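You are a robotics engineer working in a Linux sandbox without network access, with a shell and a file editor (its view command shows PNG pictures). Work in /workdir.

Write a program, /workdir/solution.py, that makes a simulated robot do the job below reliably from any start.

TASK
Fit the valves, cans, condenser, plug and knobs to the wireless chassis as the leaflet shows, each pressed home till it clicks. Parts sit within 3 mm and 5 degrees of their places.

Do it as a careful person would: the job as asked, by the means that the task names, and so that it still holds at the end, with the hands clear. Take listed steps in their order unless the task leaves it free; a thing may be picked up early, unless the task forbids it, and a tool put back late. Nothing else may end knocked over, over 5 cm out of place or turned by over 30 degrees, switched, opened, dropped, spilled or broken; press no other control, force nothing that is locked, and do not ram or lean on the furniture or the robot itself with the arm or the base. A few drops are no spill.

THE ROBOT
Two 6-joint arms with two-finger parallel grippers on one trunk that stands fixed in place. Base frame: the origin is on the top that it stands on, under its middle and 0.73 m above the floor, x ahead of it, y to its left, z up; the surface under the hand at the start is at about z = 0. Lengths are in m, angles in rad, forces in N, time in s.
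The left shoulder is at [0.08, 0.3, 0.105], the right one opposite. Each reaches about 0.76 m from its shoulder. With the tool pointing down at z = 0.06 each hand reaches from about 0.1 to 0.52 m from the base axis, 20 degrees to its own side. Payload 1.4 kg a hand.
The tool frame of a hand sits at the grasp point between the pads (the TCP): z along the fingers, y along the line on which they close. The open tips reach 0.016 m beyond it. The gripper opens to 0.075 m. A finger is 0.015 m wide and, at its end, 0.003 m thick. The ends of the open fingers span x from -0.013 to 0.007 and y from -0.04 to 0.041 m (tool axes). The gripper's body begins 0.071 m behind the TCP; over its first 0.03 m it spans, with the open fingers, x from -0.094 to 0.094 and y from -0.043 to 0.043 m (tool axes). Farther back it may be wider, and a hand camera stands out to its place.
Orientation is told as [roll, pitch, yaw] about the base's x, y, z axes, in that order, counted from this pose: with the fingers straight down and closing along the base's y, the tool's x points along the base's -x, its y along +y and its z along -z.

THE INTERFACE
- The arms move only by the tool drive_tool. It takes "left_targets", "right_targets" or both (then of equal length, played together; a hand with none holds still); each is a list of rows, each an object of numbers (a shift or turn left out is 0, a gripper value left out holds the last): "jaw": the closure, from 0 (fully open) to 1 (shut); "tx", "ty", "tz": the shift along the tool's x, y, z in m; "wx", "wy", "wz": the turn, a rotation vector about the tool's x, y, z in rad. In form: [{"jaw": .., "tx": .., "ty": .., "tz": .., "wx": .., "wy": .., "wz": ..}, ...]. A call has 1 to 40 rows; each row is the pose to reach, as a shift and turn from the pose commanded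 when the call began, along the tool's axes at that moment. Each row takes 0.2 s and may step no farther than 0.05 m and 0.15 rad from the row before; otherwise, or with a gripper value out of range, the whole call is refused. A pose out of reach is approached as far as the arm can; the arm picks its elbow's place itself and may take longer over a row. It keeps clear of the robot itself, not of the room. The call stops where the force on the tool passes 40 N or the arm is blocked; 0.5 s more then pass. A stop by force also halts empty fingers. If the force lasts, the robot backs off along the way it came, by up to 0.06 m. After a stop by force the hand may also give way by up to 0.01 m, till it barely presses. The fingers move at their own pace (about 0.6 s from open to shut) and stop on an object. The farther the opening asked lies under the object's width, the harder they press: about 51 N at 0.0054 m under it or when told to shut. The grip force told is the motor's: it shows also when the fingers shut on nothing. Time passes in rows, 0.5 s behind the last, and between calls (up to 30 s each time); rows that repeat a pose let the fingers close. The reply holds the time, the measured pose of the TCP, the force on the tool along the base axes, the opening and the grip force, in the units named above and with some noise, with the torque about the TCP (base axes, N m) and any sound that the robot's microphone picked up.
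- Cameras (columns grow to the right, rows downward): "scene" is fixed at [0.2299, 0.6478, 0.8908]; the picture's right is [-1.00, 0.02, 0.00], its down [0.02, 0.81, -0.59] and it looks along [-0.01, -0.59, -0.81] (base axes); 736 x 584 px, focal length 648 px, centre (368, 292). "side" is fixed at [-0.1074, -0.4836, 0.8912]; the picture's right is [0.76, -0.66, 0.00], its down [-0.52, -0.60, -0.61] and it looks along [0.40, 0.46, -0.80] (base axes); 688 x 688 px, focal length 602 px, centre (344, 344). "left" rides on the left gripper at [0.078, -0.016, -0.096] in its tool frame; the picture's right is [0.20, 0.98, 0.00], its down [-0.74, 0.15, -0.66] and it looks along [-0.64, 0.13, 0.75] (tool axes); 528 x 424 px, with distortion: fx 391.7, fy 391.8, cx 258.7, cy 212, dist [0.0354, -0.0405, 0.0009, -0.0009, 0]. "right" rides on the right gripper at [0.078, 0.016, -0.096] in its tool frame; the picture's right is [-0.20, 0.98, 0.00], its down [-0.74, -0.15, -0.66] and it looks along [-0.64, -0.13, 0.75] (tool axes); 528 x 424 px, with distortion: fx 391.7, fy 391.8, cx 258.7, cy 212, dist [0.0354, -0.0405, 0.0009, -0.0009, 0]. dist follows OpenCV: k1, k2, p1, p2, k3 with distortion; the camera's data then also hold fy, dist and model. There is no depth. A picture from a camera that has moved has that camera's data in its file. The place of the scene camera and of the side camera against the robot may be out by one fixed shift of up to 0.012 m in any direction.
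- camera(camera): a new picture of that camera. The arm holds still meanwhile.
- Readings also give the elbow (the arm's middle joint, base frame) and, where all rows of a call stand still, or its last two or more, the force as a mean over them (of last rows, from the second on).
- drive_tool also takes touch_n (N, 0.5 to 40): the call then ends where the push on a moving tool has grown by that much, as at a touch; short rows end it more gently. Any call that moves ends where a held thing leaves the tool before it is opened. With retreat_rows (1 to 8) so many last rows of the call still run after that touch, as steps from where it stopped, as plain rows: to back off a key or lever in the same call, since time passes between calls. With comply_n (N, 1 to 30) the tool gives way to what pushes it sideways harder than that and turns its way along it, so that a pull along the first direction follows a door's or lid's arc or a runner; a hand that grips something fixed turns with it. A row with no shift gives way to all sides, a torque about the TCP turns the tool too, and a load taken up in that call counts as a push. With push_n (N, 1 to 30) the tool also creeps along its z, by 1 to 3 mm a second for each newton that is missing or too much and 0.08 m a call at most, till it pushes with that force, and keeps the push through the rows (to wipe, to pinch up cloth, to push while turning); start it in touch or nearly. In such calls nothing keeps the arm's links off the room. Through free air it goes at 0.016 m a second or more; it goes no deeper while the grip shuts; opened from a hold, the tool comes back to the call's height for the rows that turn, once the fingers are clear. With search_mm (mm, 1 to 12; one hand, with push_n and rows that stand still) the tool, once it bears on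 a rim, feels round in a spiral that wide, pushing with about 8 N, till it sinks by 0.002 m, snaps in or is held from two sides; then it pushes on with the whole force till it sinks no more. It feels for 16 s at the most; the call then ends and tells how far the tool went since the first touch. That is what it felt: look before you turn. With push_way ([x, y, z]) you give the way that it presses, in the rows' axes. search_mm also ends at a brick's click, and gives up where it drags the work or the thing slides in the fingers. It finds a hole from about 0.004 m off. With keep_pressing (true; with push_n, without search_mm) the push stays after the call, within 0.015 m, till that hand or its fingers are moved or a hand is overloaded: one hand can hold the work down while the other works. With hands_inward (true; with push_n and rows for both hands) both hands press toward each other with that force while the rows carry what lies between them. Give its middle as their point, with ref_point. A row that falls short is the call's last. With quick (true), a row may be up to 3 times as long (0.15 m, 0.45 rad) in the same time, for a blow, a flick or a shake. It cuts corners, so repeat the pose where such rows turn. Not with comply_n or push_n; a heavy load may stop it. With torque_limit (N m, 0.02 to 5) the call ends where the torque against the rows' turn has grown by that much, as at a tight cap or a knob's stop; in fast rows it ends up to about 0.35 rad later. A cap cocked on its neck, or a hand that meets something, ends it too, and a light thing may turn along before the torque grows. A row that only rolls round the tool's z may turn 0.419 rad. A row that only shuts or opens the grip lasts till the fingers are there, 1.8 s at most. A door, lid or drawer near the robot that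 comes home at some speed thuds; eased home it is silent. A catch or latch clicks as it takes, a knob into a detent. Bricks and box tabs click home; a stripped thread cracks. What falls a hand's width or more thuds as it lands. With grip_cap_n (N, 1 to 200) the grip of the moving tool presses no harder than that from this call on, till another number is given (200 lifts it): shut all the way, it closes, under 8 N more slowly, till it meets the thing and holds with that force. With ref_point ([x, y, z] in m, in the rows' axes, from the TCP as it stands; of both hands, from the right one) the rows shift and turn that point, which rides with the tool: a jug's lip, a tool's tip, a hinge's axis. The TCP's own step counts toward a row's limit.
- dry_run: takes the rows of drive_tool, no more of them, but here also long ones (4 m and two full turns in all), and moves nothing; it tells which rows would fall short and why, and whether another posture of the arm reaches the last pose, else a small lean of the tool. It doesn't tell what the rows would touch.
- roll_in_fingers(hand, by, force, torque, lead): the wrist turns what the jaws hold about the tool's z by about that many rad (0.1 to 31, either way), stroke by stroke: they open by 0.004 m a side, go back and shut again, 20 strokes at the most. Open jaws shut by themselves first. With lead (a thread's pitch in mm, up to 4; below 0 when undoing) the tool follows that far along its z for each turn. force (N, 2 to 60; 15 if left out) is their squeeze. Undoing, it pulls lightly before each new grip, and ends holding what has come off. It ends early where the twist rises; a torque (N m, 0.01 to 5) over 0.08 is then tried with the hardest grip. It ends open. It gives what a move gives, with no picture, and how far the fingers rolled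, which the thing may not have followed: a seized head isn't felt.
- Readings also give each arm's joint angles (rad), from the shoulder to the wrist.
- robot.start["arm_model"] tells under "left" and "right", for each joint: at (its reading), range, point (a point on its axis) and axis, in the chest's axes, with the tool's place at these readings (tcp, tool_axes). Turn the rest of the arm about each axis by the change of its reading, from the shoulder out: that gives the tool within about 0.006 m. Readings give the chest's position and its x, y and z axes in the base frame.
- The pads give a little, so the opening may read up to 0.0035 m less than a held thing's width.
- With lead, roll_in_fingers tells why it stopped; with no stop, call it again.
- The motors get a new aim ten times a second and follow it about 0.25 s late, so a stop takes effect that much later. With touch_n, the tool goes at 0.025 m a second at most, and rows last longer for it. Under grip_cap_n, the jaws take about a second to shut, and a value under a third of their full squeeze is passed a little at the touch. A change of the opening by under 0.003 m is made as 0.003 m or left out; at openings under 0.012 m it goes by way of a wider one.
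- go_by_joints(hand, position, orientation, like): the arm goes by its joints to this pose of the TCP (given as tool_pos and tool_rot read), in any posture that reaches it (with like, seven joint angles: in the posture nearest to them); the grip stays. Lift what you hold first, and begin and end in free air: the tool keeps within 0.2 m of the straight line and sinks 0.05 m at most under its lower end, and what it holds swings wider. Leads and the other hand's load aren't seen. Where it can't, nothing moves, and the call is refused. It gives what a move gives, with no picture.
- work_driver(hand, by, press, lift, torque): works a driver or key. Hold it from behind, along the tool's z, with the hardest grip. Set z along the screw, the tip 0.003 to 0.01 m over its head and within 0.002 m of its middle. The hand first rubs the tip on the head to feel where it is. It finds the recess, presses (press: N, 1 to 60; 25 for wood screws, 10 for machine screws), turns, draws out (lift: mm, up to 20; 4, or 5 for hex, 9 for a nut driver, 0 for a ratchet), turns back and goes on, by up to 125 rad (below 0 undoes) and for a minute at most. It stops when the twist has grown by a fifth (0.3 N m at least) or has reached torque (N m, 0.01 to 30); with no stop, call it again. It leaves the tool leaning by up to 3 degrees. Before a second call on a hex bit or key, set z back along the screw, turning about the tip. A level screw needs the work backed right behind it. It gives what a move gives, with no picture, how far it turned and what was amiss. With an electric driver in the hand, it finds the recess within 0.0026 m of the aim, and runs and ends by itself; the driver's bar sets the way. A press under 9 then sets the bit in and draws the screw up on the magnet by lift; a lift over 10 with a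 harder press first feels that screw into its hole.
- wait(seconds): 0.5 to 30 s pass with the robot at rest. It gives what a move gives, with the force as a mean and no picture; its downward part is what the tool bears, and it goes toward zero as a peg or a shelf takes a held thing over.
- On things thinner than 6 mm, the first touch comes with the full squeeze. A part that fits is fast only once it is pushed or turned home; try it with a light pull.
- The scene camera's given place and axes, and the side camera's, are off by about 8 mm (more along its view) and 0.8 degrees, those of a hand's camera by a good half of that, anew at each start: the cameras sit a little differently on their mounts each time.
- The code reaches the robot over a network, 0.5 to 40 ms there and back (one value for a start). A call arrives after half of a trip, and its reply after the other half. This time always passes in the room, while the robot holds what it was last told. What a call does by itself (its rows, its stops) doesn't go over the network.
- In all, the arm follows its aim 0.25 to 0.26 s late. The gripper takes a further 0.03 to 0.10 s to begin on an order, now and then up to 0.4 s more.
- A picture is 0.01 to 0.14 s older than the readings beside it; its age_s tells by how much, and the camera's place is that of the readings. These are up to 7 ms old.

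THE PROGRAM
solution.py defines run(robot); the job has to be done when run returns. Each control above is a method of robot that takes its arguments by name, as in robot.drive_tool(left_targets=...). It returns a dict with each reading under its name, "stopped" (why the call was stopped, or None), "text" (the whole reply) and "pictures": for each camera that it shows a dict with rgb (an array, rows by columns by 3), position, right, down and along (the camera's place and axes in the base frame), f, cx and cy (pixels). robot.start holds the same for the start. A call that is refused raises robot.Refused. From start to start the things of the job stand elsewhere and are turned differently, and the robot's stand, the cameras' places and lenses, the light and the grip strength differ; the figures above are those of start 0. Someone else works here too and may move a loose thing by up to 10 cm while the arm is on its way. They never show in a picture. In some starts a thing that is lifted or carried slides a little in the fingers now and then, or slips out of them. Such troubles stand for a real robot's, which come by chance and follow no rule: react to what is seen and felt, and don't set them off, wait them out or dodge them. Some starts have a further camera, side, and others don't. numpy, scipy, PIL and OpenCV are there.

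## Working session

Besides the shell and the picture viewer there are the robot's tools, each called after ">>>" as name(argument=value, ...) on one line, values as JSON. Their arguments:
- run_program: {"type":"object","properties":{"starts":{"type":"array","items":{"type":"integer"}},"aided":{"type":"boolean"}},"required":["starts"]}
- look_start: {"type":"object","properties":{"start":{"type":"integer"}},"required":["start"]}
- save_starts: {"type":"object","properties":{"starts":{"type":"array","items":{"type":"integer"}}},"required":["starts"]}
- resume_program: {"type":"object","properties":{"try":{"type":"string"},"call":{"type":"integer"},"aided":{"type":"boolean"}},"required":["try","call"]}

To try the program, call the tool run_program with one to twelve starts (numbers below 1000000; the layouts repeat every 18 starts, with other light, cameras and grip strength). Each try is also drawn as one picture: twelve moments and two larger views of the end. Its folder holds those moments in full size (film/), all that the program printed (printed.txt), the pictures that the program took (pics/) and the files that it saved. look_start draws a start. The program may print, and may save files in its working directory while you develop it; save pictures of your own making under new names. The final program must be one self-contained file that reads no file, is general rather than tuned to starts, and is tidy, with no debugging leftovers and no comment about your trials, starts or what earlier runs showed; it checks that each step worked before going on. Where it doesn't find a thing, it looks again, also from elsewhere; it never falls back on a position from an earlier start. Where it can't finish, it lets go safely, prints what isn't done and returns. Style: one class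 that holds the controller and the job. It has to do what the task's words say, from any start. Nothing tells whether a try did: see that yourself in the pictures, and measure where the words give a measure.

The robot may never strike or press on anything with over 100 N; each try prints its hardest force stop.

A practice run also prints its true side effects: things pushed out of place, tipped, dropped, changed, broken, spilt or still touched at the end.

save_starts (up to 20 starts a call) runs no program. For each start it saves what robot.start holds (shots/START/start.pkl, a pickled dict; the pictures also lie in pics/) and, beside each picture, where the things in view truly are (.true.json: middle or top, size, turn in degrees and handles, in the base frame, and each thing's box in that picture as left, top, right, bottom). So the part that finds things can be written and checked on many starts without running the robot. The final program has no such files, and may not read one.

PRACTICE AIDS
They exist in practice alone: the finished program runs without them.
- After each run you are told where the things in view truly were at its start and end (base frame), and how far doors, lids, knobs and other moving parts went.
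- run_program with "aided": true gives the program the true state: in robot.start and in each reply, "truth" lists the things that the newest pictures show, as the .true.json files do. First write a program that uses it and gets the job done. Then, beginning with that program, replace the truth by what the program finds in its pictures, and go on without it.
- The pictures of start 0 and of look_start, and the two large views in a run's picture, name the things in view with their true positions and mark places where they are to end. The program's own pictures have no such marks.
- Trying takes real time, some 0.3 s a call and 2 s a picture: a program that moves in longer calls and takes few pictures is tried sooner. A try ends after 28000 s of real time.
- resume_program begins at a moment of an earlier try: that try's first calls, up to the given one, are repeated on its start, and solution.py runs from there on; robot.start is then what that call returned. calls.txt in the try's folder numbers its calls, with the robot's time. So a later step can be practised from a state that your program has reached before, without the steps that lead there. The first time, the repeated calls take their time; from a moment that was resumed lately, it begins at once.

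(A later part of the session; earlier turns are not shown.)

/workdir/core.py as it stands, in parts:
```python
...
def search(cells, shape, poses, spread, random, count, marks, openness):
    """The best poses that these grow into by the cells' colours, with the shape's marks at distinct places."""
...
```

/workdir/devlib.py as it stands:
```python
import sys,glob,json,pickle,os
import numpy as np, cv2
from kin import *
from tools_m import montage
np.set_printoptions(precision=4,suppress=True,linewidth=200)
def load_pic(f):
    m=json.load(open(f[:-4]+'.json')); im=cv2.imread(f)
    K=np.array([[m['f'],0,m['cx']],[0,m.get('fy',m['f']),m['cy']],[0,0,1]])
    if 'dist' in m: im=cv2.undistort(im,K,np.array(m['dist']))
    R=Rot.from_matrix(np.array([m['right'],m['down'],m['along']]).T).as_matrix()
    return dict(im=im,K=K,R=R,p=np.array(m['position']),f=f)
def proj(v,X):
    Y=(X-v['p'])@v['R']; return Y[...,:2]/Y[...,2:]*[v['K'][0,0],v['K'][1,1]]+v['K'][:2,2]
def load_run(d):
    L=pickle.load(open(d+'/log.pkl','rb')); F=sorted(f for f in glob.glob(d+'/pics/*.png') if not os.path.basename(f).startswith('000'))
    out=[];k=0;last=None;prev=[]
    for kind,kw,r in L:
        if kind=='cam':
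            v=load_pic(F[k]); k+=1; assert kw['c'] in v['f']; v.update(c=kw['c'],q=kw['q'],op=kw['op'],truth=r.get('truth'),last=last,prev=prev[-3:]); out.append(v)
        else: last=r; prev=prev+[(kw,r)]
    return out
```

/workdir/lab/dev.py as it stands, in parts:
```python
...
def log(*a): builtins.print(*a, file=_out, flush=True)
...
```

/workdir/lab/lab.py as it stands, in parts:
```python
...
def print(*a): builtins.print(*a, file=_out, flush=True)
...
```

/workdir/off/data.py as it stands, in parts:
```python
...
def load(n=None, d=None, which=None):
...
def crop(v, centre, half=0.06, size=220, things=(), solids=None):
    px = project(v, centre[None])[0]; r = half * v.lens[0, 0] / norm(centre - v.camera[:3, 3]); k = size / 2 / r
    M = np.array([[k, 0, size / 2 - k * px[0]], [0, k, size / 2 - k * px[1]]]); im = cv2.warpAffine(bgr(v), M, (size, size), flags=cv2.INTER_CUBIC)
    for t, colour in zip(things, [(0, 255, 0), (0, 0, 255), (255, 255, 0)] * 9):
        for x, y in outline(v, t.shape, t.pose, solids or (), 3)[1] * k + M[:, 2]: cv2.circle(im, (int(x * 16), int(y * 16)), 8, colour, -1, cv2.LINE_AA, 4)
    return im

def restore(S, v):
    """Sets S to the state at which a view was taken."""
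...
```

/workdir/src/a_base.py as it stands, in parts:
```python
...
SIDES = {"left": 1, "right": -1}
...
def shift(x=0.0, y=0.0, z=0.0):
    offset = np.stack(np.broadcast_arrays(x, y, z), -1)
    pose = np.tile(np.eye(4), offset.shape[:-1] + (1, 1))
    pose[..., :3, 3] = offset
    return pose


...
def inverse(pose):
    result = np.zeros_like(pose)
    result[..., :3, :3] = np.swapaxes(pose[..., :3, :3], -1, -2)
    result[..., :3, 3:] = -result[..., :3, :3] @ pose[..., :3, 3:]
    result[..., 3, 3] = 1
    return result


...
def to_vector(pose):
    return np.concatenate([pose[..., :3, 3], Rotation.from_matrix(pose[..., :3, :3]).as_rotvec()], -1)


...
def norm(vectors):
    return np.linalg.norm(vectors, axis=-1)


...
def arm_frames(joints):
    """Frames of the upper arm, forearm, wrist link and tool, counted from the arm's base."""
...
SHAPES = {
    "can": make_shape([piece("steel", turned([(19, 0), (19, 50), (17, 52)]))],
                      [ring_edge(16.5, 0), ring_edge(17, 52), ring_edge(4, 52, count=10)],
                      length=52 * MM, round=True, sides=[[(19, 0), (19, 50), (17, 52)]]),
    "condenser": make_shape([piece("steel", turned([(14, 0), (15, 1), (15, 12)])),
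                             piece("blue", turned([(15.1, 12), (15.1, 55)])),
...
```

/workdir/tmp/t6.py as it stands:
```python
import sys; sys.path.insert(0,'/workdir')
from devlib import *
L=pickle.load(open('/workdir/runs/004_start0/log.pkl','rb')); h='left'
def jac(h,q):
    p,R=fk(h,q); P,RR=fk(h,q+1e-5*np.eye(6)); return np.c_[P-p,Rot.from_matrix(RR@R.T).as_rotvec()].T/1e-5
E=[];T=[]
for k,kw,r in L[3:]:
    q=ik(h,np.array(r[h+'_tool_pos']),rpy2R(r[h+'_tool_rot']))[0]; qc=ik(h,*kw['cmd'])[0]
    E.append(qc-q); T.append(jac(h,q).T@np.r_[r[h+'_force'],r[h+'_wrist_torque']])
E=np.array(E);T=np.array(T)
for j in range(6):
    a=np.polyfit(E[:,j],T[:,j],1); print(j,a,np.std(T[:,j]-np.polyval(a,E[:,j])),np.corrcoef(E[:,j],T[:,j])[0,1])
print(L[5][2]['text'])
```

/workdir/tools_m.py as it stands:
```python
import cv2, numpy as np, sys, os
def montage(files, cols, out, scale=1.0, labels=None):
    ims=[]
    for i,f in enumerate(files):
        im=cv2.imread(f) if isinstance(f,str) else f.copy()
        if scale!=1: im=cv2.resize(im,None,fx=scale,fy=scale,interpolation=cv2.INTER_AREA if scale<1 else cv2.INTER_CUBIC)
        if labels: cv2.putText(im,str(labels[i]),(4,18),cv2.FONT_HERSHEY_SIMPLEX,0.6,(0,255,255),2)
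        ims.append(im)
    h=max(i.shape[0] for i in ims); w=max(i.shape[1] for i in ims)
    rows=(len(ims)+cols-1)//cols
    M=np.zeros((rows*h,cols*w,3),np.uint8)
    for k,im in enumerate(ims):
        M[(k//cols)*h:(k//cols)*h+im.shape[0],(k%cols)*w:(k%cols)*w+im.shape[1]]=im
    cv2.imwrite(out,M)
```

```bash
cd /workdir/off; cat > pl1.py <<'E'
from data import *
import re
ims=[]
for n in (1,2,3,4,5,7,8,10,12,13):
    d=f'/workdir/runs/021_start{n}'
    L=open(d+'/out.txt').read().split('\n')
    k=[i for i,l in enumerate(L) if 'STANCE plug' in l][0]
    v=int(re.search(r'see v(\d+)',L[k-1]).group(1))
    S,V=load(d=d,which=[v]); w=V[0]; restore(S,w)
    name,g,seen=w.rec['seen'][0]
    c=(seen@shift(z=0.015))[:3,3]
    ims.append(crop(w,c,0.028,400,[Record(shape=SHAPES['plug'],pose=seen)]))
montage(ims,5,'/workdir/tmp/m.png',1,[1,2,3,4,5,7,8,10,12,13])
E
OMP_NUM_THREADS=1 python3 pl1.py
```

```text
(no output)
```

View /workdir/tmp/m.png

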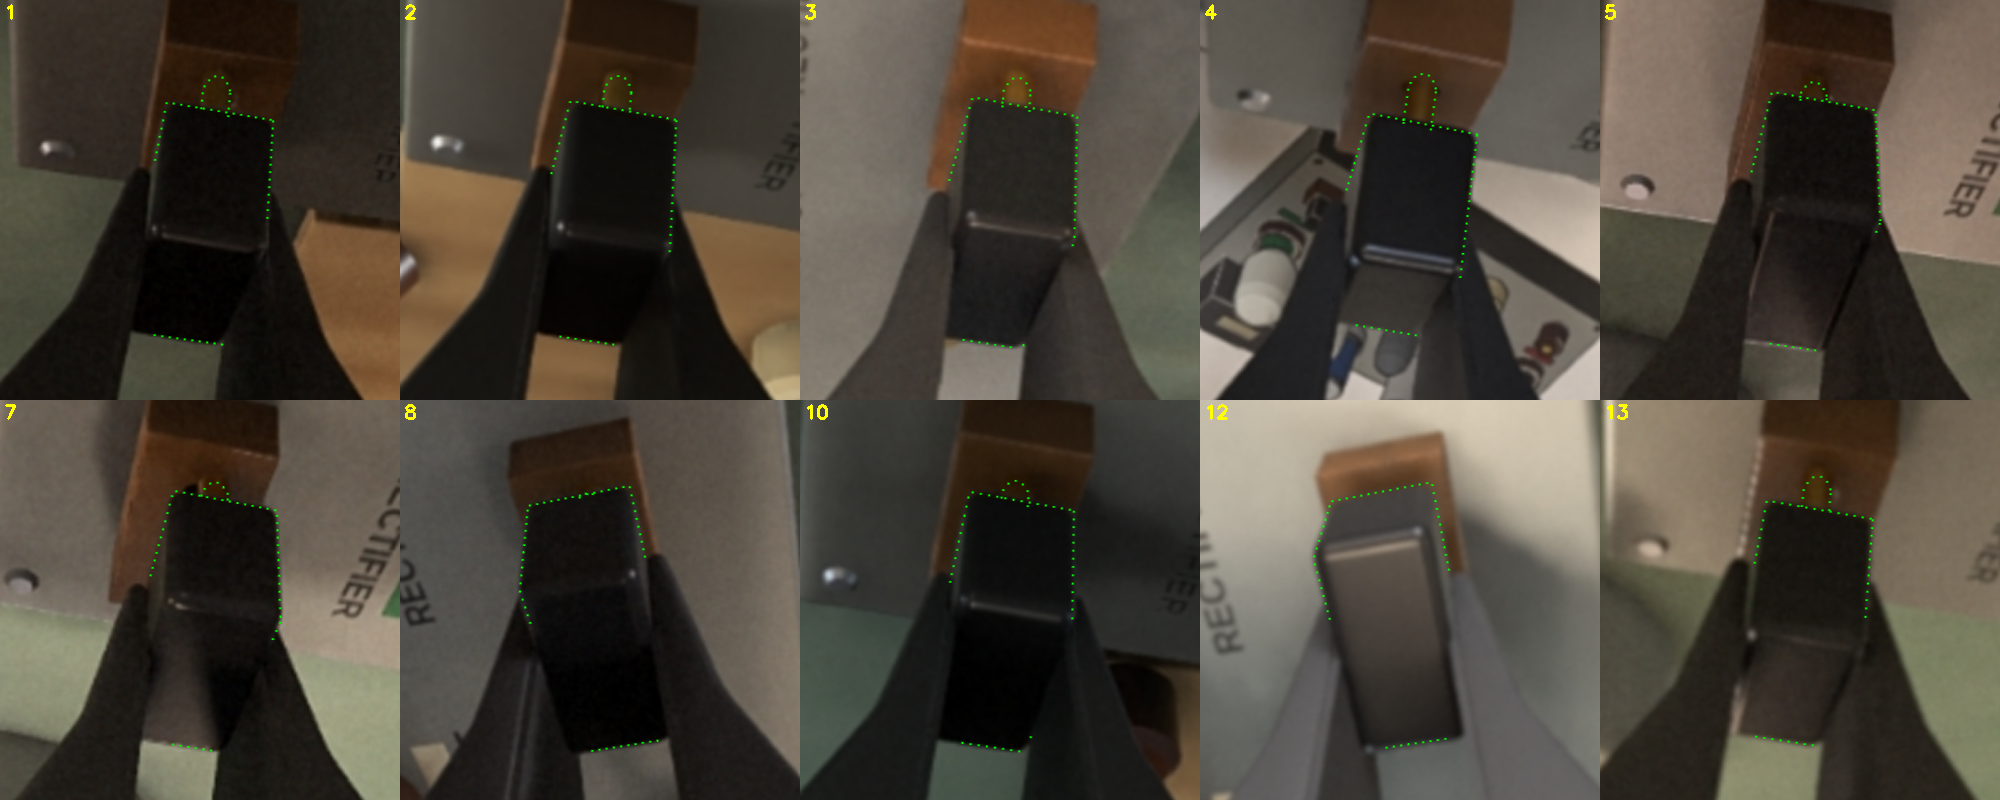

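```bash
cd /workdir; for n in 1 2 3 4 5 7 8 10 12 13; do echo "== $n"; grep -E "STANCE|heard|PUT_IN|TROUBLE|PRESS|!!" runs/021_start$n/out.txt | awk '/PUT_IN plug/{p=1} /PUT_IN [^p]/{p=0} !p || /!!/ {print}' | sed -E 's/^ *[0-9.]+ +[0-9]+ c[0-9]+ +//' | cut -c1-150; done
```

```text
== 1
TROUBLE Trouble("the fingers didn't get round the plug") take:1669 < pick:1700 < work_on:1860
== 2
  !! 561.8 ['stops so far: 1', 'stopped in row 1 (left hand): the arm was blocked; the commanded pose is now the measured one']
  !! 592.0 ['stops so far: 2', 'stopped in row 1 (left hand): the arm was blocked; the commanded pose is now the measured one']
== 3
== 4
PUT_IN brown knob brown knob
TROUBLE Trouble("the brown knob didn't click") put_in:1819 < work_on:1864
PUT_IN brown knob brown knob
TROUBLE Trouble("the brown knob didn't click") put_in:1819 < work_on:1864
PUT_IN brown knob brown knob
STANCE brown knob held [0.8 -0.6 2.5 mm | -0.3 0.1 -0.0 deg] tilt 0.3 ('TRUE', [0.0, 1.1, 1.0], 2, 0.047, 166)
PRESS right
  heard 562.9 snap
STANCE brown knob free [0.4 -0.6 1.2 mm | -0.6 -1.2 -0.0 deg] tilt 1.3 ('TRUE', [-0.2, 0.2, 0.0], 0, 0.046, 166)
PUT_IN fat glass valve fat glass valve
STANCE fat glass valve held [-0.0 0.3 7.2 mm | -0.3 0.6 0.0 deg] tilt 0.7 ('TRUE', [0.8, -1.2, 8.0], 1, 0.049, 54)
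PRESS right
  heard 676.8 snap
STANCE fat glass valve free [0.1 0.4 -0.2 mm | 0.0 0.4 0.0 deg] tilt 0.4 ('TRUE', [0.8, -1.2, 0.0], 1, 0.042, 54)
== 5
PUT_IN red valve red valve
STANCE red valve held [0.4 -0.1 7.3 mm | 2.7 0.1 0.0 deg] tilt 2.7 ('TRUE', [1.5, 3.7, 10.0], 2, 0.051, 133)
STANCE red valve held [0.6 0.1 6.7 mm | 0.9 -0.5 -0.0 deg] tilt 1.0 ('TRUE', [1.1, 1.7, 9.0], 4, 0.05, 133)
PRESS right
  !! 370.8 ['stops so far: 1', 'stopped in row 3 (right hand): the arm was blocked; the commanded pose is now the measured one']
TROUBLE Trouble('stopped in row 3 (right hand): the arm was blocked; the commanded pose is now the measured one') drive:1002 < nudge:1123 < nudge:1979
PUT_IN red valve red valve
STANCE red valve held [0.2 -0.1 5.6 mm | -2.6 0.2 -0.0 deg] tilt 2.6 ('TRUE', [1.0, 0.7, 8.0], 1, 0.049, 91)
STANCE red valve held [-0.0 -0.3 6.1 mm | 3.3 0.9 -0.0 deg] tilt 3.5 ('TRUE', [2.1, 1.5, 7.0], 4, 0.047, 91)
STANCE red valve held [-0.0 -0.2 6.0 mm | 0.3 0.1 -0.0 deg] tilt 0.3 ('TRUE', [-0.0, 0.9, 6.0], 1, 0.048, 91)
PRESS right
  heard 404.6 snap
STANCE red valve free [0.1 -0.3 -0.5 mm | -1.0 0.2 -0.0 deg] tilt 1.0 ('TRUE', [-0.0, 0.9, 0.0], 0, 0.042, 91)
== 7
PUT_IN can can
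STANCE can held [-0.2 0.1 1.3 mm | -1.0 -0.7 -0.0 deg] tilt 1.2 ('TRUE', [0.4, -0.2, 1.0], 1, 0.041, 13)
PRESS left
  heard 340.2 snap
STANCE can free [0.0 -0.1 0.1 mm | -1.0 -0.1 -0.0 deg] tilt 1.0 ('TRUE', [0.4, -0.2, 0.0], 0, 0.04, 13)
PUT_IN slim glass valve slim glass valve
STANCE slim glass valve held [0.3 0.1 6.7 mm | -0.5 0.5 -0.0 deg] tilt 0.7 ('TRUE', [-0.1, -0.5, 7.0], 1, 0.049, 78)
PRESS right
  heard 456.8 snap
STANCE slim glass valve free [0.1 0.1 -0.3 mm | 0.6 0.3 -0.0 deg] tilt 0.7 ('TRUE', [-0.1, -0.5, -0.0], 1, 0.042, 78)
== 8
PUT_IN red valve red valve
STANCE red valve held [0.2 -0.2 8.1 mm | 0.8 -0.5 0.0 deg] tilt 1.0 ('TRUE', [-1.0, 1.0, 8.0], 2, 0.049, 145)
PRESS right
  heard 351.2 snap
STANCE red valve free [0.2 -0.1 0.5 mm | 1.0 -1.4 0.0 deg] tilt 1.7 ('TRUE', [-1.0, 1.0, 0.0], 2, 0.042, 145)
== 10
PUT_IN red valve red valve
STANCE red valve held [0.2 -0.1 7.9 mm | -0.1 -0.6 0.0 deg] tilt 0.6 ('TRUE', [-1.3, -0.5, 8.0], 2, 0.049, 242)
PRESS right
  !! 354.5 ['stops so far: 1', 'stopped in row 3 (right hand): the arm was blocked; the commanded pose is now the measured one']
TROUBLE Trouble('stopped in row 3 (right hand): the arm was blocked; the commanded pose is now the measured one') drive:1002 < nudge:1123 < nudge:1979
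PUT_IN red valve red valve
STANCE red valve held [0.1 -0.1 7.2 mm | -0.7 -0.9 -0.0 deg] tilt 1.2 ('TRUE', [-1.3, -0.5, 7.0], 2, 0.049, 212)
PRESS right
  !! 388.0 ['stops so far: 2', 'stopped in row 3 (right hand): the arm was blocked; the commanded pose is now the measured one']
TROUBLE Trouble('stopped in row 3 (right hand): the arm was blocked; the commanded pose is now the measured one') drive:1002 < nudge:1123 < nudge:1979
PUT_IN red valve red valve
STANCE red valve held [0.2 -0.1 8.2 mm | -0.8 -1.3 0.0 deg] tilt 1.5 ('TRUE', [-1.3, 1.7, 8.0], 2, 0.049, 257)
STANCE red valve held [0.2 -0.1 6.6 mm | 0.4 -0.4 0.0 deg] tilt 0.6 ('TRUE', [-0.2, 0.7, 7.0], 1, 0.048, 257)
PRESS right
  !! 424.5 ['stops so far: 3', 'stopped in row 3 (right hand): the arm was blocked; the commanded pose is now the measured one']
TROUBLE Trouble('stopped in row 3 (right hand): the arm was blocked; the commanded pose is now the measured one') drive:1002 < nudge:1123 < nudge:1979
PUT_IN red valve red valve
STANCE red valve held [0.1 -0.1 6.9 mm | -0.9 -1.3 0.0 deg] tilt 1.6 ('TRUE', [-1.3, 1.7, 7.0], 2, 0.048, 210)
STANCE red valve held [0.2 -0.1 6.2 mm | -1.1 -0.5 -0.0 deg] tilt 1.2 ('TRUE', [-0.3, 1.7, 6.0], 1, 0.048, 210)
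PRESS right
  !! 462.4 ['stops so far: 4', 'stopped in row 3 (right hand): the arm was blocked; the commanded pose is now the measured one']
TROUBLE Trouble('stopped in row 3 (right hand): the arm was blocked; the commanded pose is now the measured one') drive:1002 < nudge:1123 < nudge:1979
PUT_IN red valve red valve
STANCE red valve held [0.0 -0.6 8.2 mm | -0.4 0.7 -0.0 deg] tilt 0.8 ('TRUE', [-0.2, 0.7, 9.0], 3, 0.05, 270)
PRESS right
  heard 494.5 snap
STANCE red valve free [-0.0 -0.1 0.6 mm | -3.0 -2.9 -0.0 deg] tilt 4.2 ('TRUE', [-2.3, 1.6, 1.0], 3, 0.042, 270)
TROUBLE Trouble("the fingers didn't get round the plug") take:1669 < pick:1700 < work_on:1860
== 12
PUT_IN condenser condenser
STANCE condenser held [-1.0 -0.6 0.6 mm | -0.5 0.8 0.0 deg] tilt 1.0 ('TRUE', [-0.8, -0.5, 1.0], 1, 0.041, 354)
PRESS left
  heard 359.5 snap
STANCE condenser free [-0.3 -0.1 -0.2 mm | 0.2 -0.0 -0.0 deg] tilt 0.2 ('TRUE', [-0.5, 0.4, 0.0], 0, 0.04, 354)
== 13
```

```bash
cd /workdir; f() { sed -E 's/^ *[0-9.]+ +[0-9]+ c[0-9]+ +//' | cut -c1-170; }; echo 5; awk '/PUT_IN red/{f=1} f{print} /RECOVER/{if(f) exit}' runs/021_start5/out.txt | grep -E "nudge F (6|1|2|3)|!!" | f; grep -E "plan red" runs/021_start5/out.txt | f; grep -B14 "heard 404" runs/021_start5/out.txt | grep nudge | f;  echo 10; grep -E "plan red|nudge F (1|2|3)|!!|heard" runs/021_start10/out.txt | head -48 | f
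```

```text
5
nudge F 6 000000 went [-0.3 -0.5 -0.6] z 48.8 [-0.4, -0.8, 5.0]
nudge F 6 ++-+-0 went [ 1.5  2.8 -0.5] z 48.9 [-5.4, -4.9, 3.5]
nudge F 6 00000+ went [-0.   0.1  0.3] z 49.2 [0.6, 0.9, 5.4]
nudge F 11 000000 went [ 0.5  0.4 -0.6] z 48.6 [0.8, 1.2, 10.5]
nudge F 15 000000 went [-0.5 -0.6 -0.8] z 47.8 [-0.6, -1.0, 12.9]
nudge F 18 000000 went [-0.1 -0.5 -0.2] z 47.6 [0.7, 1.8, 17.4]
nudge F 21 000000 went [-0.3 -0.7 -0.9] z 46.7 [-0.7, 0.7, 19.8]
nudge F 24 000000 went [-1.6 -1.1 -2.1] z 44.6 [2.1, 1.6, 23.0]
nudge F 27 000000 went [-0.4 -0.  -3.4] z 41.1 [1.1, 2.0, 25.6]
nudge F 30 000000 went [-0.2  0.2 -1.7] z 39.4 [-2.6, -0.6, 27.0]
  !! 370.8 ['stops so far: 1', 'stopped in row 3 (right hand): the arm was blocked; the commanded pose is now the measured one']
plan red valve left pass cost 4.4 (-80, 19) w 26.1 (30, 52)
plan red valve left pass cost 2.2 (-82, 18) w 26.1 (30, 52)
plan red valve right put cost 0.1 (28, 53) w 32.0 None
plan red valve right put cost 1.0 (21, 53) w 32.0 None
nudge F 6 0+-+00 went [3.4 2.8 0.3] z 48.5 [-4.8, -4.2, 3.5]
nudge F 6 000+00 went [ 0.  -0.3  0.3] z 48.8 [-1.3, -1.0, 4.1]
nudge F 11 000000 went [ 0.3  0.5 -1. ] z 47.2 [4.0, 2.7, 11.4]
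nudge F 15 000000 went [ 0.  -0.7 -1.4] z 45.8 [2.2, 0.9, 15.3]
nudge F 18 000000 went [-0.9 -0.5 -1.1] z 44.8 [0.2, -0.3, 15.1]
nudge F 21 000000 went [-1.  -0.4 -1.8] z 43.0 [1.1, -0.3, 18.4]
10
plan red valve left pass cost 19.8 (90, 12) w 25.2 (40, 55)
plan red valve left pass cost 6.3 (90, 11) w 25.2 (40, 55)
plan red valve right put cost 4.2 (39, 57) w 32.0 None
nudge F 11 000000 went [ 0.3 -0.  -3.7] z 45.6 [0.2, -0.1, 10.2]
nudge F 15 000000 went [-1.2 -1.2 -2.3] z 43.3 [0.6, 1.7, 14.4]
nudge F 18 000000 went [ 0.  -1.3 -3. ] z 40.2 [1.6, 2.4, 17.7]
  !! 354.5 ['stops so far: 1', 'stopped in row 3 (right hand): the arm was blocked; the commanded pose is now the measured one']
plan red valve right put cost 4.3 (43, 57) w 32.0 None
nudge F 11 000000 went [ 0.  -1.  -2.7] z 46.4 [2.3, 4.1, 10.4]
nudge F 15 000000 went [-0.4 -1.1 -3.1] z 43.4 [1.3, -1.4, 13.2]
nudge F 18 000000 went [-0.4 -0.2 -1.3] z 42.0 [0.3, 0.7, 16.1]
  !! 388.0 ['stops so far: 2', 'stopped in row 3 (right hand): the arm was blocked; the commanded pose is now the measured one']
plan red valve right put cost 4.9 (42, 57) w 32.0 None
nudge F 11 000000 went [ 0.7 -0.2 -3.1] z 45.2 [2.8, 3.6, 13.2]
nudge F 15 000000 went [-0.6 -1.  -2.1] z 43.1 [1.3, 2.6, 15.1]
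  !! 424.5 ['stops so far: 3', 'stopped in row 3 (right hand): the arm was blocked; the commanded pose is now the measured one']
plan red valve right put cost 5.6 (44, 57) w 32.0 None
nudge F 11 000000 went [ 0.2 -0.9 -1.4] z 46.3 [-0.2, 0.2, 9.6]
nudge F 15 000000 went [-0.7 -1.1 -3.3] z 43.0 [1.6, 3.6, 15.7]
nudge F 18 000000 went [-0.5 -0.2 -1. ] z 42.0 [0.4, -0.3, 16.6]
  !! 462.4 ['stops so far: 4', 'stopped in row 3 (right hand): the arm was blocked; the commanded pose is now the measured one']
plan red valve right put cost 5.4 (45, 57) w 32.0 None
nudge F 11 000000 went [ 0.6  1.  -4. ] z 46.8 [-1.1, -1.4, 7.0]
nudge F 15 000000 went [ 0.3 -0.8 -2.9] z 43.9 [-0.3, 0.2, 13.0]
nudge F 18 000000 went [-0.4 -0.9 -2. ] z 41.9 [-0.3, 0.0, 16.9]
  heard 494.5 snap
nudge F 21 000000 went [-0.3 -0.6 -5.7] z 36.2 [-1.3, -1.1, 18.1]
nudge F 11 000000 went [-0.1  0.7  0. ] z 46.7 [0.3, 1.0, 9.3]
nudge F 15 000000 went [ 0.2  0.1 -0.3] z 46.4 [0.1, 0.3, 13.5]
nudge F 18 000000 went [-0.1  0.4 -0.1] z 46.2 [-0.8, 1.0, 15.1]
nudge F 21 000000 went [-0.   0.2 -0.2] z 46.0 [-0.2, -0.8, 19.7]
nudge F 24 000000 went [-0.7  1.4 -1.5] z 44.4 [-0.7, -0.2, 22.8]
nudge F 27 000000 went [-0.4  1.  -3.2] z 41.1 [1.2, -0.5, 25.1]
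nudge F 30 000000 went [ 0.2  0.1 -0.3] z 40.7 [-1.0, 0.0, 28.4]
nudge F 33 000000 went [ 0.1  0.4 -0.1] z 40.6 [0.2, -0.4, 33.2]
nudge F 11 000000 went [-0.4  0.7 -0. ] z 46.5 [-0.1, -0.6, 10.4]
nudge F 15 000000 went [ 0.4  0.3 -0.2] z 46.2 [0.4, -0.8, 15.3]
nudge F 18 000000 went [ 0.1  0.4 -0.2] z 46.0 [-0.5, -0.1, 17.7]
nudge F 21 000000 went [-0.3  0.3 -0.1] z 45.9 [-0.6, 0.2, 19.7]
nudge F 24 000000 went [-0.7  1.5 -2. ] z 43.8 [0.1, -0.3, 21.9]
nudge F 27 000000 went [-0.1  0.9 -2.5] z 41.2 [1.6, -2.3, 25.5]
nudge F 30 000000 went [-0.  -0.1 -0.3] z 40.9 [0.7, -0.9, 29.4]
nudge F 33 000000 went [-0.1  0.4 -0.1] z 40.7 [0.3, 0.7, 31.7]
nudge F 11 000000 went [-0.5  0.6  0.1] z 45.9 [0.5, -1.0, 11.3]
nudge F 15 000000 went [ 0.2  0.5 -0.4] z 45.5 [1.9, -2.2, 14.6]
nudge F 18 000000 went [ 0.3  0.5 -0.2] z 45.3 [0.5, -0.3, 16.8]
nudge F 21 000000 went [ 0.1  0.4 -0.1] z 45.1 [0.0, -0.2, 19.8]
nudge F 24 000000 went [-0.5  0.9 -1.2] z 43.8 [-0.7, -0.9, 22.6]
```

```bash
cd /workdir; f() { sed -E 's/^ *[0-9.]+ +[0-9]+ c[0-9]+ +//' | cut -c1-170; }; grep -E "plan brown|against seat|nudge F 6|TROUBLE" runs/021_start4/out.txt | awk '/plan brown/{f=1} f' | head -36 | f
```

```text
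plan brown knob right put cost 0.5 (0, 19) w 27.0 None
plan brown knob right put cost 0.4 (-1, 19) w 27.0 None
part against seat [-0.8 0.8 36.7 mm | -0.0 -1.4 0.9 deg] ('TRUE', [3.5, -1.7, 33.0], 2, 0.078, 347)
part against seat [-0.7 0.5 19.2 mm | 0.0 -0.7 -0.7 deg] ('TRUE', [2.5, -1.5, 15.0], 3, 0.061, 346)
nudge F 6 000000 went [ 0.5 -0.3  0.2] z 62.6 [0.6, 0.8, 5.3]
part against seat [-0.3 -0.2 17.6 mm | 0.9 0.1 -0.2 deg] ('TRUE', [2.5, -1.5, 13.0], 3, 0.059, 346)
part against seat [-0.3 -0.2 17.5 mm | 0.7 -0.3 -0.3 deg] ('TRUE', [2.5, -1.5, 13.0], 3, 0.059, 346)
nudge F 6 000000 went [-0.3 -0.3 -0.3] z 62.6 [-0.9, -0.2, 4.1]
part against seat [-0.4 1.4 18.0 mm | -0.3 0.3 -0.1 deg] ('TRUE', [3.3, -2.7, 13.0], 3, 0.058, 347)
part against seat [-0.6 1.9 17.3 mm | -0.5 0.2 -0.1 deg] ('TRUE', [3.3, -2.7, 13.0], 3, 0.058, 347)
nudge F 6 000000 went [ 0.4 -1.   0.1] z 62.5 [-1.4, 0.1, 4.3]
part against seat [-0.5 1.6 17.6 mm | 0.7 0.2 0.0 deg] ('TRUE', [3.3, -2.7, 13.0], 4, 0.058, 347)
TROUBLE Trouble("the brown knob didn't click") put_in:1819 < work_on:1864
plan brown knob right put cost 0.5 (0, 19) w 27.0 None
part against seat [-0.8 -0.4 34.7 mm | -0.5 0.0 -0.7 deg] ('TRUE', [2.4, 2.6, 30.0], 3, 0.076, 46)
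part against seat [0.5 -0.6 20.3 mm | 0.0 0.1 0.2 deg] ('TRUE', [2.2, 1.6, 16.0], 3, 0.062, 47)
nudge F 6 000000 went [ 0.3 -0.2 -0.4] z 62.8 [-0.1, 1.7, 4.5]
part against seat [1.0 -0.6 17.7 mm | 0.3 0.4 0.1 deg] ('TRUE', [2.2, 1.6, 13.0], 3, 0.059, 47)
part against seat [1.0 -0.7 17.7 mm | -0.0 0.1 0.1 deg] ('TRUE', [2.2, 1.6, 13.0], 3, 0.059, 47)
nudge F 6 000000 went [ 0.1 -0.2  0.2] z 62.6 [0.8, -0.5, 5.6]
part against seat [0.9 -0.5 17.9 mm | 0.1 0.1 -0.1 deg] ('TRUE', [2.2, 1.6, 13.0], 3, 0.059, 46)
part against seat [1.0 -0.6 17.9 mm | -0.0 0.1 -0.1 deg] ('TRUE', [2.2, 1.6, 13.0], 3, 0.059, 46)
nudge F 6 000000 went [0.2 0.1 0.2] z 62.9 [1.2, 1.1, 5.8]
part against seat [0.9 -0.6 17.7 mm | 0.4 -0.1 -0.6 deg] ('TRUE', [2.2, 1.6, 13.0], 3, 0.059, 46)
TROUBLE Trouble("the brown knob didn't click") put_in:1819 < work_on:1864
plan brown knob right put cost 0.4 (0, 18) w 27.0 None
part against seat [-1.6 -2.2 38.1 mm | -0.5 -0.6 -0.7 deg] ('TRUE', [-3.3, -0.1, 35.0], 2, 0.08, 166)
part against seat [0.9 -1.6 20.3 mm | 0.4 0.0 -0.0 deg] ('TRUE', [-1.7, 2.5, 16.0], 3, 0.062, 167)
nudge F 6 000000 went [-0.5 -0.2 -0.4] z 62.5 [0.3, 2.2, 6.4]
part against seat [0.2 -1.2 17.3 mm | 0.1 -0.6 0.1 deg] ('TRUE', [-1.9, 1.6, 13.0], 2, 0.059, 167)
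part against seat [0.2 -1.3 17.5 mm | -0.2 -0.5 0.1 deg] ('TRUE', [-1.9, 1.6, 13.0], 2, 0.059, 167)
nudge F 6 000000 went [-0.1 -0.3  0.1] z 62.1 [0.8, 0.1, 5.5]
part against seat [0.3 -1.3 17.5 mm | -1.0 -0.0 -0.4 deg] ('TRUE', [-1.9, 1.6, 13.0], 2, 0.059, 166)
part against seat [0.2 -1.4 17.6 mm | -0.9 0.2 -0.4 deg] ('TRUE', [-1.9, 1.6, 13.0], 2, 0.059, 166)
nudge F 6 000000 went [-0.6 -0.  -0. ] z 50.9 [1.3, 1.5, 5.7]
part against seat [1.5 -3.0 5.0 mm | -0.1 -0.7 0.1 deg] ('TRUE', [0.0, 1.1, 1.0], 2, 0.047, 166)
```

```bash
cd /workdir/off; cat > bl.py <<'E'
from data import *
rows=[]
for d in sorted(glob.glob('/workdir/runs/02[01]_start*')):
    L=pickle.load(open(d+'/log.pkl','rb'))['log']
    for h in SIDES:
        best=[]
        for i in range(1,len(L)-1):
            aim=L[i+1][0][h][0]; j=L[i][0][h][1]
            if aim is None or L[i][1]['stopped']: continue
            a,b=arm_frames(aim)[3],arm_frames(j)[3]; v=to_vector(inverse(b)@a)
            nxt=L[i+1][1]['stopped']
            best.append((norm(v[:3]),norm(v[3:]),aim-j,norm(np.array(L[i][1][h+'_force'])),nxt if nxt and h in nxt else None,L[i][1]['time_s']))
        for b in best:
            if b[4]: print(d[-11:],h,'BEFORE STOP pos %.3f rot %.3f'%b[:2],b[2].round(2),'F %.0f'%b[3],b[5],b[4][:60])
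        for k in (0,1):
            b=max(best,key=lambda b:b[k]); 
            if b[0]>0.06 or b[1]>0.25: print(d[-11:],h,'  max pos %.3f rot %.3f'%b[:2],b[2].round(2),'F %.0f'%b[3],b[5])
E
OMP_NUM_THREADS=1 python3 bl.py; cd ..; grep -B6 "!! 561.8" runs/021_start2/out.txt | cut -c1-170
```

```text
/020_start0 left   max pos 0.073 rot 0.273 [-0.    0.1   0.08  0.07  0.1   0.  ] F 23 422.5
/020_start0 left   max pos 0.073 rot 0.273 [-0.    0.1   0.08  0.07  0.1   0.  ] F 23 422.5
/020_start0 right BEFORE STOP pos 0.085 rot 0.301 [0.   0.09 0.07 0.11 0.12 0.  ] F 16 963.1 stopped in row 3 (right hand): the force on the tool passed 
/020_start0 right   max pos 0.110 rot 0.400 [ 0.    0.12  0.09  0.16 -0.17  0.  ] F 22 1030.8
/020_start0 right   max pos 0.110 rot 0.400 [ 0.    0.12  0.09  0.16 -0.17  0.  ] F 22 1030.8
/021_start1 left   max pos 0.138 rot 0.508 [-0.    0.16  0.13  0.22  0.06  0.  ] F 32 570.0
/021_start1 left   max pos 0.138 rot 0.508 [-0.    0.16  0.13  0.22  0.06  0.  ] F 32 570.0
021_start10 left   max pos 0.077 rot 0.300 [0.   0.13 0.11 0.06 0.   0.  ] F 33 662.6
021_start10 left   max pos 0.077 rot 0.300 [0.   0.13 0.11 0.06 0.   0.  ] F 33 662.6
021_start10 right BEFORE STOP pos 0.121 rot 0.402 [ 0.    0.12  0.07  0.21 -0.01  0.  ] F 18 352.9 stopped in row 3 (right hand): the arm was blocked; the comm
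021_start10 right BEFORE STOP pos 0.116 rot 0.387 [0.   0.12 0.08 0.19 0.06 0.  ] F 16 386.4 stopped in row 3 (right hand): the arm was blocked; the comm
021_start10 right BEFORE STOP pos 0.103 rot 0.338 [ 0.    0.1   0.07  0.17 -0.03  0.  ] F 15 422.8 stopped in row 3 (right hand): the arm was blocked; the comm
021_start10 right BEFORE STOP pos 0.121 rot 0.401 [0.   0.12 0.08 0.2  0.06 0.  ] F 17 460.8 stopped in row 3 (right hand): the arm was blocked; the comm
021_start10 right   max pos 0.121 rot 0.401 [0.   0.12 0.08 0.2  0.06 0.  ] F 17 460.8
021_start10 right   max pos 0.120 rot 0.409 [ 0.    0.13  0.08  0.19 -0.09 -0.  ] F 18 494.5
021_start12 left   max pos 0.089 rot 0.292 [0.   0.13 0.08 0.09 0.03 0.  ] F 22 359.5
021_start12 left   max pos 0.089 rot 0.292 [0.   0.13 0.08 0.09 0.03 0.  ] F 22 359.5
021_start12 right   max pos 0.066 rot 0.161 [ 0.    0.1   0.07 -0.22 -0.15  0.  ] F 30 487.1
021_start12 right   max pos 0.066 rot 0.161 [ 0.    0.1   0.07 -0.22 -0.15  0.  ] F 30 487.1
021_start13 left   max pos 0.066 rot 0.261 [-0.    0.11  0.11  0.04  0.08 -0.  ] F 32 557.4
021_start13 left   max pos 0.066 rot 0.261 [-0.    0.11  0.11  0.04  0.08 -0.  ] F 32 557.4
/021_start2 left BEFORE STOP pos 0.125 rot 0.441 [-0.    0.17  0.12  0.15  0.03  0.  ] F 30 561.2 stopped in row 1 (left hand): the arm was blocked; the comma
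/021_start2 left BEFORE STOP pos 0.126 rot 0.443 [-0.    0.17  0.12  0.15  0.04 -0.  ] F 30 591.3 stopped in row 1 (left hand): the arm was blocked; the comma
/021_start2 left   max pos 0.126 rot 0.445 [-0.    0.17  0.12  0.15  0.03 -0.  ] F 31 536.6
/021_start2 left   max pos 0.126 rot 0.445 [-0.    0.17  0.12  0.15  0.03 -0.  ] F 31 536.6
/021_start3 left   max pos 0.078 rot 0.303 [-0.    0.09  0.11  0.1  -0.01 -0.  ] F 31 346.6
/021_start3 left   max pos 0.078 rot 0.303 [-0.    0.09  0.11  0.1  -0.01 -0.  ] F 31 346.6
/021_start4 left   max pos 0.080 rot 0.280 [-0.    0.09  0.07  0.1  -0.09  0.  ] F 16 382.8
/021_start4 left   max pos 0.080 rot 0.280 [-0.    0.09  0.07  0.1  -0.09  0.  ] F 16 382.8
/021_start4 right   max pos 0.111 rot 0.393 [ 0.    0.13  0.09  0.17  0.02 -0.  ] F 23 676.8
/021_start4 right   max pos 0.111 rot 0.393 [ 0.    0.13  0.09  0.17  0.02 -0.  ] F 23 676.8
/021_start5 left   max pos 0.065 rot 0.199 [-0.    0.12  0.1  -0.02  0.02 -0.  ] F 31 759.9
/021_start5 left   max pos 0.064 rot 0.200 [ 0.    0.12  0.1  -0.02 -0.04  0.  ] F 31 898.3
/021_start5 right BEFORE STOP pos 0.116 rot 0.417 [ 0.    0.16  0.11  0.14 -0.04  0.  ] F 27 369.4 stopped in row 3 (right hand): the arm was blocked; the comm
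/021_start5 right   max pos 0.116 rot 0.417 [ 0.    0.16  0.11  0.14 -0.04  0.  ] F 27 369.4
/021_start5 right   max pos 0.116 rot 0.417 [ 0.    0.16  0.11  0.14 -0.04  0.  ] F 27 369.4
/021_start7 left   max pos 0.104 rot 0.350 [-0.    0.12  0.08  0.14  0.05 -0.  ] F 19 340.2
/021_start7 left   max pos 0.104 rot 0.350 [-0.    0.12  0.08  0.14  0.05 -0.  ] F 19 340.2
/021_start8 right   max pos 0.125 rot 0.435 [0.   0.13 0.07 0.22 0.09 0.  ] F 18 351.2
/021_start8 right   max pos 0.125 rot 0.435 [0.   0.13 0.07 0.22 0.09 0.  ] F 18 351.2
 555.7  1001 c282     nudge F 18 000000 went [-0.   0.7 -0.7] z 44.2 [0.9, -0.7, 17.5]
 556.8  1003 c283     nudge F 21 000000 went [-0.4  1.  -0.7] z 43.5 [0.5, 0.3, 18.8]
 557.9  1006 c284     nudge F 24 000000 went [-0.4  0.7 -1.7] z 41.7 [-0.6, 2.0, 22.1]
 559.0  1008 c285     nudge F 27 000000 went [-0.2  0.8 -1.8] z 39.9 [1.4, -2.5, 25.3]
 560.1  1011 c286     nudge F 30 000000 went [ 0.1  0.6 -3.6] z 36.2 [1.6, -3.1, 28.3]
 561.2  1013 c287     nudge F 33 000000 went [ 0.2  0.3 -0.7] z 35.5 [-1.5, 1.1, 30.0]
  !! 561.8 ['stops so far: 1', 'stopped in row 1 (left hand): the arm was blocked; the commanded pose is now the measured one']
```

```bash
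cd /workdir/off; cat > bl.py <<'E'
from data import *
for d in sorted(glob.glob('/workdir/runs/02[01]_start*')):
    L=pickle.load(open(d+'/log.pkl','rb'))['log']
    for h in SIDES:
        for i in range(1,len(L)-1):
            aim=L[i+1][0][h][0]; j=L[i][0][h][1]; jp=L[i-1][0][h][1]
            if aim is None: continue
            st=L[i][1]['stopped']
            a,b=arm_frames(aim)[3],arm_frames(j)[3]; v=to_vector(inverse(b)@a)
            if (norm(v[:3])>0.113 or st and h in st): print(d[-7:],h[0],'%.1f'%L[i][1]['time_s'],'dt %.2f'%(L[i][1]['time_s']-L[i-1][1]['time_s']),'pos %.3f rot %.3f'%(norm(v[:3]),norm(v[3:])),(aim-j).round(3)[1:5],'q',j.round(2)[1:],'aimz %.3f'%a[2,3],'F %.0f'%norm(np.array(L[i][1][h+'_force'])),'moved %.1f'%(1000*norm((arm_frames(jp)[3]-b)[:3,3])),(st or '')[11:16])
E
OMP_NUM_THREADS=1 python3 bl.py; grep -h -i -B1 -A3 "blocked" ../runs/021_start10/calls.txt | head -20 | cut -c1-300
```

```text
_start0 r 964.3 dt 1.20 pos 0.000 rot 0.000 [0. 0. 0. 0.] q [ 0.41  1.48  0.83 -0.62  0.98] aimz 0.107 F 3 moved 3.3 row 3
_start1 l 375.2 dt 1.10 pos 0.120 rot 0.428 [0.155 0.122 0.15  0.027] q [ 0.36  1.59  0.82 -0.11  0.38] aimz -0.005 F 32 moved 0.6 
_start1 l 396.5 dt 1.10 pos 0.114 rot 0.413 [0.142 0.11  0.161 0.032] q [ 0.34  1.61  0.78 -0.13  0.37] aimz 0.000 F 29 moved 1.8 
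_start1 l 397.7 dt 1.20 pos 0.125 rot 0.453 [0.158 0.122 0.171 0.035] q [ 0.34  1.61  0.79 -0.13  0.37] aimz -0.007 F 32 moved 0.6 
_start1 l 421.3 dt 1.10 pos 0.116 rot 0.412 [ 0.157  0.118  0.136 -0.004] q [ 0.37  1.57  0.85 -0.06  0.37] aimz -0.004 F 32 moved 0.7 
_start1 l 475.9 dt 1.10 pos 0.121 rot 0.432 [0.158 0.121 0.152 0.028] q [ 0.37  1.58  0.82 -0.11  0.37] aimz -0.006 F 31 moved 0.7 
_start1 l 537.9 dt 1.10 pos 0.120 rot 0.428 [0.158 0.119 0.15  0.032] q [ 0.37  1.58  0.82 -0.12  0.37] aimz -0.006 F 31 moved 0.7 
_start1 l 567.8 dt 1.20 pos 0.114 rot 0.419 [0.125 0.102 0.189 0.05 ] q [ 0.28  1.71  0.69 -0.17  0.37] aimz 0.005 F 25 moved 2.7 
_start1 l 568.9 dt 1.10 pos 0.127 rot 0.464 [0.142 0.117 0.202 0.056] q [ 0.28  1.71  0.69 -0.17  0.37] aimz -0.003 F 31 moved 0.7 
_start1 l 570.0 dt 1.10 pos 0.138 rot 0.508 [0.156 0.128 0.221 0.063] q [ 0.28  1.71  0.69 -0.18  0.37] aimz -0.009 F 32 moved 0.9 
start10 r 352.9 dt 1.20 pos 0.121 rot 0.402 [ 0.119  0.073  0.21  -0.006] q [ 0.76  0.97  0.78  0.04 -0.09] aimz 0.003 F 18 moved 3.3 
start10 r 354.5 dt 1.60 pos 0.000 rot 0.000 [0. 0. 0. 0.] q [ 0.76  0.96  0.77  0.05 -0.08] aimz 0.103 F 4 moved 6.7 row 3
start10 r 386.4 dt 1.20 pos 0.116 rot 0.387 [0.119 0.076 0.188 0.057] q [ 0.83  0.83  0.91 -0.32  0.39] aimz 0.007 F 16 moved 1.3 
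start10 r 388.0 dt 1.60 pos 0.000 rot 0.000 [0. 0. 0. 0.] q [ 0.83  0.82  0.9  -0.32  0.4 ] aimz 0.105 F 4 moved 4.6 row 3
start10 r 424.5 dt 1.70 pos 0.000 rot 0.000 [0. 0. 0. 0.] q [ 0.75  0.99  0.76  0.26 -0.34] aimz 0.104 F 1 moved 4.5 row 3
start10 r 460.8 dt 1.10 pos 0.121 rot 0.401 [0.118 0.081 0.199 0.055] q [ 0.77  0.94  0.82 -0.32  0.4 ] aimz 0.003 F 17 moved 1.1 
start10 r 462.4 dt 1.60 pos 0.000 rot 0.000 [0. 0. 0. 0.] q [ 0.77  0.94  0.81 -0.32  0.4 ] aimz 0.104 F 3 moved 4.4 row 3
start10 r 494.5 dt 1.20 pos 0.120 rot 0.409 [ 0.134  0.077  0.189 -0.087] q [ 0.97  0.57  1.11  0.41 -0.58] aimz -0.005 F 18 moved 5.9 
_start2 l 372.9 dt 1.10 pos 0.123 rot 0.430 [0.173 0.118 0.138 0.02 ] q [ 0.55  1.34  0.96 -0.2   0.43] aimz -0.021 F 34 moved 1.0 
_start2 l 392.8 dt 1.10 pos 0.122 rot 0.425 [0.175 0.116 0.132 0.027] q [ 0.57  1.3   0.98 -0.21  0.43] aimz -0.022 F 32 moved 0.6 
_start2 l 416.0 dt 1.10 pos 0.117 rot 0.403 [0.175 0.112 0.115 0.014] q [ 0.58  1.29  1.01 -0.19  0.42] aimz -0.020 F 32 moved 0.8 
_start2 l 449.9 dt 1.20 pos 0.124 rot 0.433 [0.173 0.12  0.139 0.032] q [ 0.55  1.34  0.95 -0.23  0.44] aimz -0.022 F 34 moved 0.7 
_start2 l 476.7 dt 1.10 pos 0.121 rot 0.419 [0.173 0.118 0.126 0.036] q [ 0.57  1.3   0.99 -0.23  0.43] aimz -0.022 F 30 moved 0.7 
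_start2 l 501.8 dt 1.10 pos 0.118 rot 0.406 [0.173 0.113 0.119 0.025] q [ 0.57  1.3   0.99 -0.21  0.42] aimz -0.020 F 31 moved 1.1 
_start2 l 535.5 dt 1.10 pos 0.115 rot 0.406 [0.153 0.111 0.14  0.031] q [ 0.53  1.37  0.93 -0.23  0.44] aimz -0.014 F 28 moved 2.3 
_start2 l 536.6 dt 1.10 pos 0.126 rot 0.445 [0.172 0.122 0.15  0.032] q [ 0.54  1.36  0.93 -0.23  0.44] aimz -0.022 F 31 moved 0.9 
_start2 l 560.1 dt 1.10 pos 0.114 rot 0.402 [0.15  0.112 0.139 0.03 ] q [ 0.54  1.35  0.94 -0.23  0.44] aimz -0.013 F 29 moved 3.7 
_start2 l 561.2 dt 1.10 pos 0.125 rot 0.441 [0.174 0.119 0.147 0.032] q [ 0.54  1.35  0.94 -0.23  0.44] aimz -0.022 F 30 moved 0.8 
_start2 l 561.8 dt 0.60 pos 0.000 rot 0.000 [0. 0. 0. 0.] q [ 0.53  1.34  0.93 -0.24  0.44] aimz 0.080 F 4 moved 12.2 row 1
_start2 l 590.2 dt 1.10 pos 0.115 rot 0.404 [0.154 0.111 0.136 0.039] q [ 0.53  1.37  0.93 -0.25  0.44] aimz -0.015 F 28 moved 1.4 
_start2 l 591.3 dt 1.10 pos 0.126 rot 0.443 [0.173 0.119 0.149 0.042] q [ 0.53  1.37  0.93 -0.25  0.44] aimz -0.022 F 30 moved 0.9 
_start2 l 592.0 dt 0.70 pos 0.000 rot 0.000 [0. 0. 0. 0.] q [ 0.52  1.36  0.92 -0.25  0.44] aimz 0.080 F 4 moved 12.3 row 1
_start5 r 369.4 dt 1.10 pos 0.116 rot 0.417 [ 0.162  0.111  0.142 -0.037] q [ 0.62  1.14  1.09  0.24 -0.55] aimz 0.002 F 27 moved 1.7 
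_start5 r 370.8 dt 1.40 pos 0.000 rot 0.000 [0. 0. 0. 0.] q [ 0.61  1.13  1.08  0.25 -0.55] aimz 0.100 F 4 moved 10.6 row 3
_start8 r 351.2 dt 1.10 pos 0.125 rot 0.435 [0.13  0.073 0.223 0.085] q [ 0.68  1.1   0.79 -0.37  0.47] aimz 0.002 F 18 moved 6.7 
```

```bash
cd /workdir; for d in runs/020_start0 runs/021_start*; do awk -v d=$d '/PUT_IN/{p=$5" "$6} /heard.*snap/{getline l; n=split(l,a," "); if (l ~ /nudge F/) printf "%s:%s ", p, a[6]; else printf "%s:? ", p} END{print d}' $d/out.txt; done; python3 - <<'E'
import json
d=json.load(open(f'/workdir/shots/0/pics/000_scene.true.json'))
for t in d['things']: print(t['name'],t['centre'],t['size'],t['yaw'],end='; ')
E
cat lab/t6.py
```

```text
can can:25 can can:22 condenser condenser:19 gold valve:? gold valve:25 grey valve:25 slim glass:25 runs/020_start0
runs/021_start1
red valve:21 runs/021_start10
condenser condenser:24 runs/021_start12
runs/021_start13
runs/021_start2
runs/021_start3
plug plug:18 brown knob:21 fat glass:24 runs/021_start4
red valve:24 runs/021_start5
can can:21 slim glass:24 runs/021_start7
red valve:21 runs/021_start8
wireless chassis [0.33, 0.005, 0.04] [0.3, 0.19, 0.08] -90.0; red valve [0.143, 0.346, 0.016] [0.032, 0.032, 0.078] 139.0; gold valve [0.366, 0.211, 0.027] [0.034, 0.034, 0.086] 35.0; grey valve [0.429, 0.383, 0.015] [0.03, 0.03, 0.068] 86.0; slim glass valve [0.286, 0.193, 0.024] [0.029, 0.029, 0.088] 128.0; fat glass valve [0.327, 0.369, 0.02] [0.04, 0.04, 0.08] 83.0; screening can [0.413, -0.188, 0.029] [0.038, 0.038, 0.052] 137.0; screening can [0.563, -0.345, 0.019] [0.038, 0.038, 0.052] 152.0; blue condenser [0.415, -0.337, 0.04] [0.03, 0.03, 0.06] -90.0; brown knob [0.263, -0.352, 0.02] [0.027, 0.027, 0.02] 45.0; cream knob [0.303, -0.2, 0.02] [0.038, 0.038, 0.02] -92.0; brown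 knob [0.243, -0.27, 0.02] [0.027, 0.027, 0.02] -9.0; black voltage plug [0.342, -0.284, 0.017] [0.028, 0.014, 0.03] -73.0; valve board [0.34, 0.27, 0.01] [0.16, 0.22, 0.019] -90.0; knob board [0.34, -0.275, 0.011] [0.19, 0.22, 0.021] -90.0; def run(robot):
    S = Dev(robot); S.extra = []
    try:
        for hand in SIDES:
            S.reset_aim(hand); S.slide(hand, shift(-0.03, 0, 0.06) @ S.tool(hand) @ turn('y', -0.25), 0.02)
        for hand in SIDES: S.travel(hand, rest_posture(hand))
        S.clutter = np.full(CELLS, 1.0); S.fixtures['chassis'] = Record(shape=FIXTURES['chassis'], pose=shift(.33, .005) @ turn('z', -np.pi / 2), hand=None)
        S.fixtures['leaflet'] = Record(shape=FIXTURES['leaflet'], pose=shift(.489, -.012, .004) @ turn('z', -np.pi / 2) @ turn('x', LEAFLET_SLOPE), hand=None)
        hand = 'right'; arm = S.arms[hand]; arm.errors = np.array([ 0.0006, -0.0013,  0.0038,  0.0482, -0.0016,  0.0191,  0.0066,  0.0035, -0.0043, -0.0036, -0.0028, -0.0024,  0.0125, -0.0016, -0.0048, -0.0078, -0.0108,  0.0003])
        for lean, side, builtin in ((0.65, 0, 0), (0.2, 0.5, 0), (0.65, 0, 1), (0.1, 0, 0)):
            p = np.array([0.394, -0.1025, 0.08]); az = np.arctan2(p[1] - 0.3 * SIDES[hand], p[0] - 0.06)
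            T = shift(*p) @ turn('z', az) @ turn('y', -lean) @ turn('x', side) @ DOWN @ shift(z=-0.015)
            log(hand, lean, side, builtin, S.joints_for(hand, T))
            S.set_jaws(hand, 0); S.travel(hand, S.joints_for(hand, shift(z=0.04) @ T)[0]); S.slide(hand, shift(z=-0.004) @ T)
            try:
                for f in (4, 8, 12, 15, 18, 21, 24, 27, 30, 33, 36)[:11 * (1 - builtin)]:
                    lever = S.tool(hand)[:3, 2] * 0.015; F = np.array([0, 0, -f]); d = jacobian(arm.joints).T @ np.r_[F, np.cross(lever, F)] / STIFFNESS
                    aim = arm.joints + d; log(f, 'want', (d * 1000).round(), (to_vector(inverse(arm_frames(arm.joints)[3]) @ arm_frames(aim)[3]) * 1000).round())
                    S.drive(hand, [(arm.aim + aim) / 2, aim, aim, aim])
                    log('    got', ((arm.aim - arm.joints) * 1000).round(), S.reply[hand + '_force'], (S.tool(hand)[:3, 3] * 1000).round(1))
                    if norm(S.tool(hand)[:2, 3] - T[:2, 3]) > 0.02: break
                if builtin:
                    for f in (15, 25, 30):
                        S.note(robot.drive_tool(right_targets=[{}] * 20, push_n=f, push_way=(-S.tool(hand)[2, :3]).tolist(), keep_pressing=True))
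                        log('  push', f, S.reply['text'][:60], S.reply[hand + '_force'], (S.tool(hand)[:3, 3] * 1000).round(1), [l for l in S.reply['text'].split('\n') if not l.startswith(('left', 'right', 'chest'))])
                    S.reset_aim(hand)
                else: S.drive(hand, [arm.joints], pace=0.4)
            except Trouble as e: log('trouble', e)
            S.slide(hand, shift(z=0.04) @ S.tool(hand))
    finally: S.save()Traceback (most recent call last):
  File "<stdin>", line 3, in <module>
KeyError: 'size'
```

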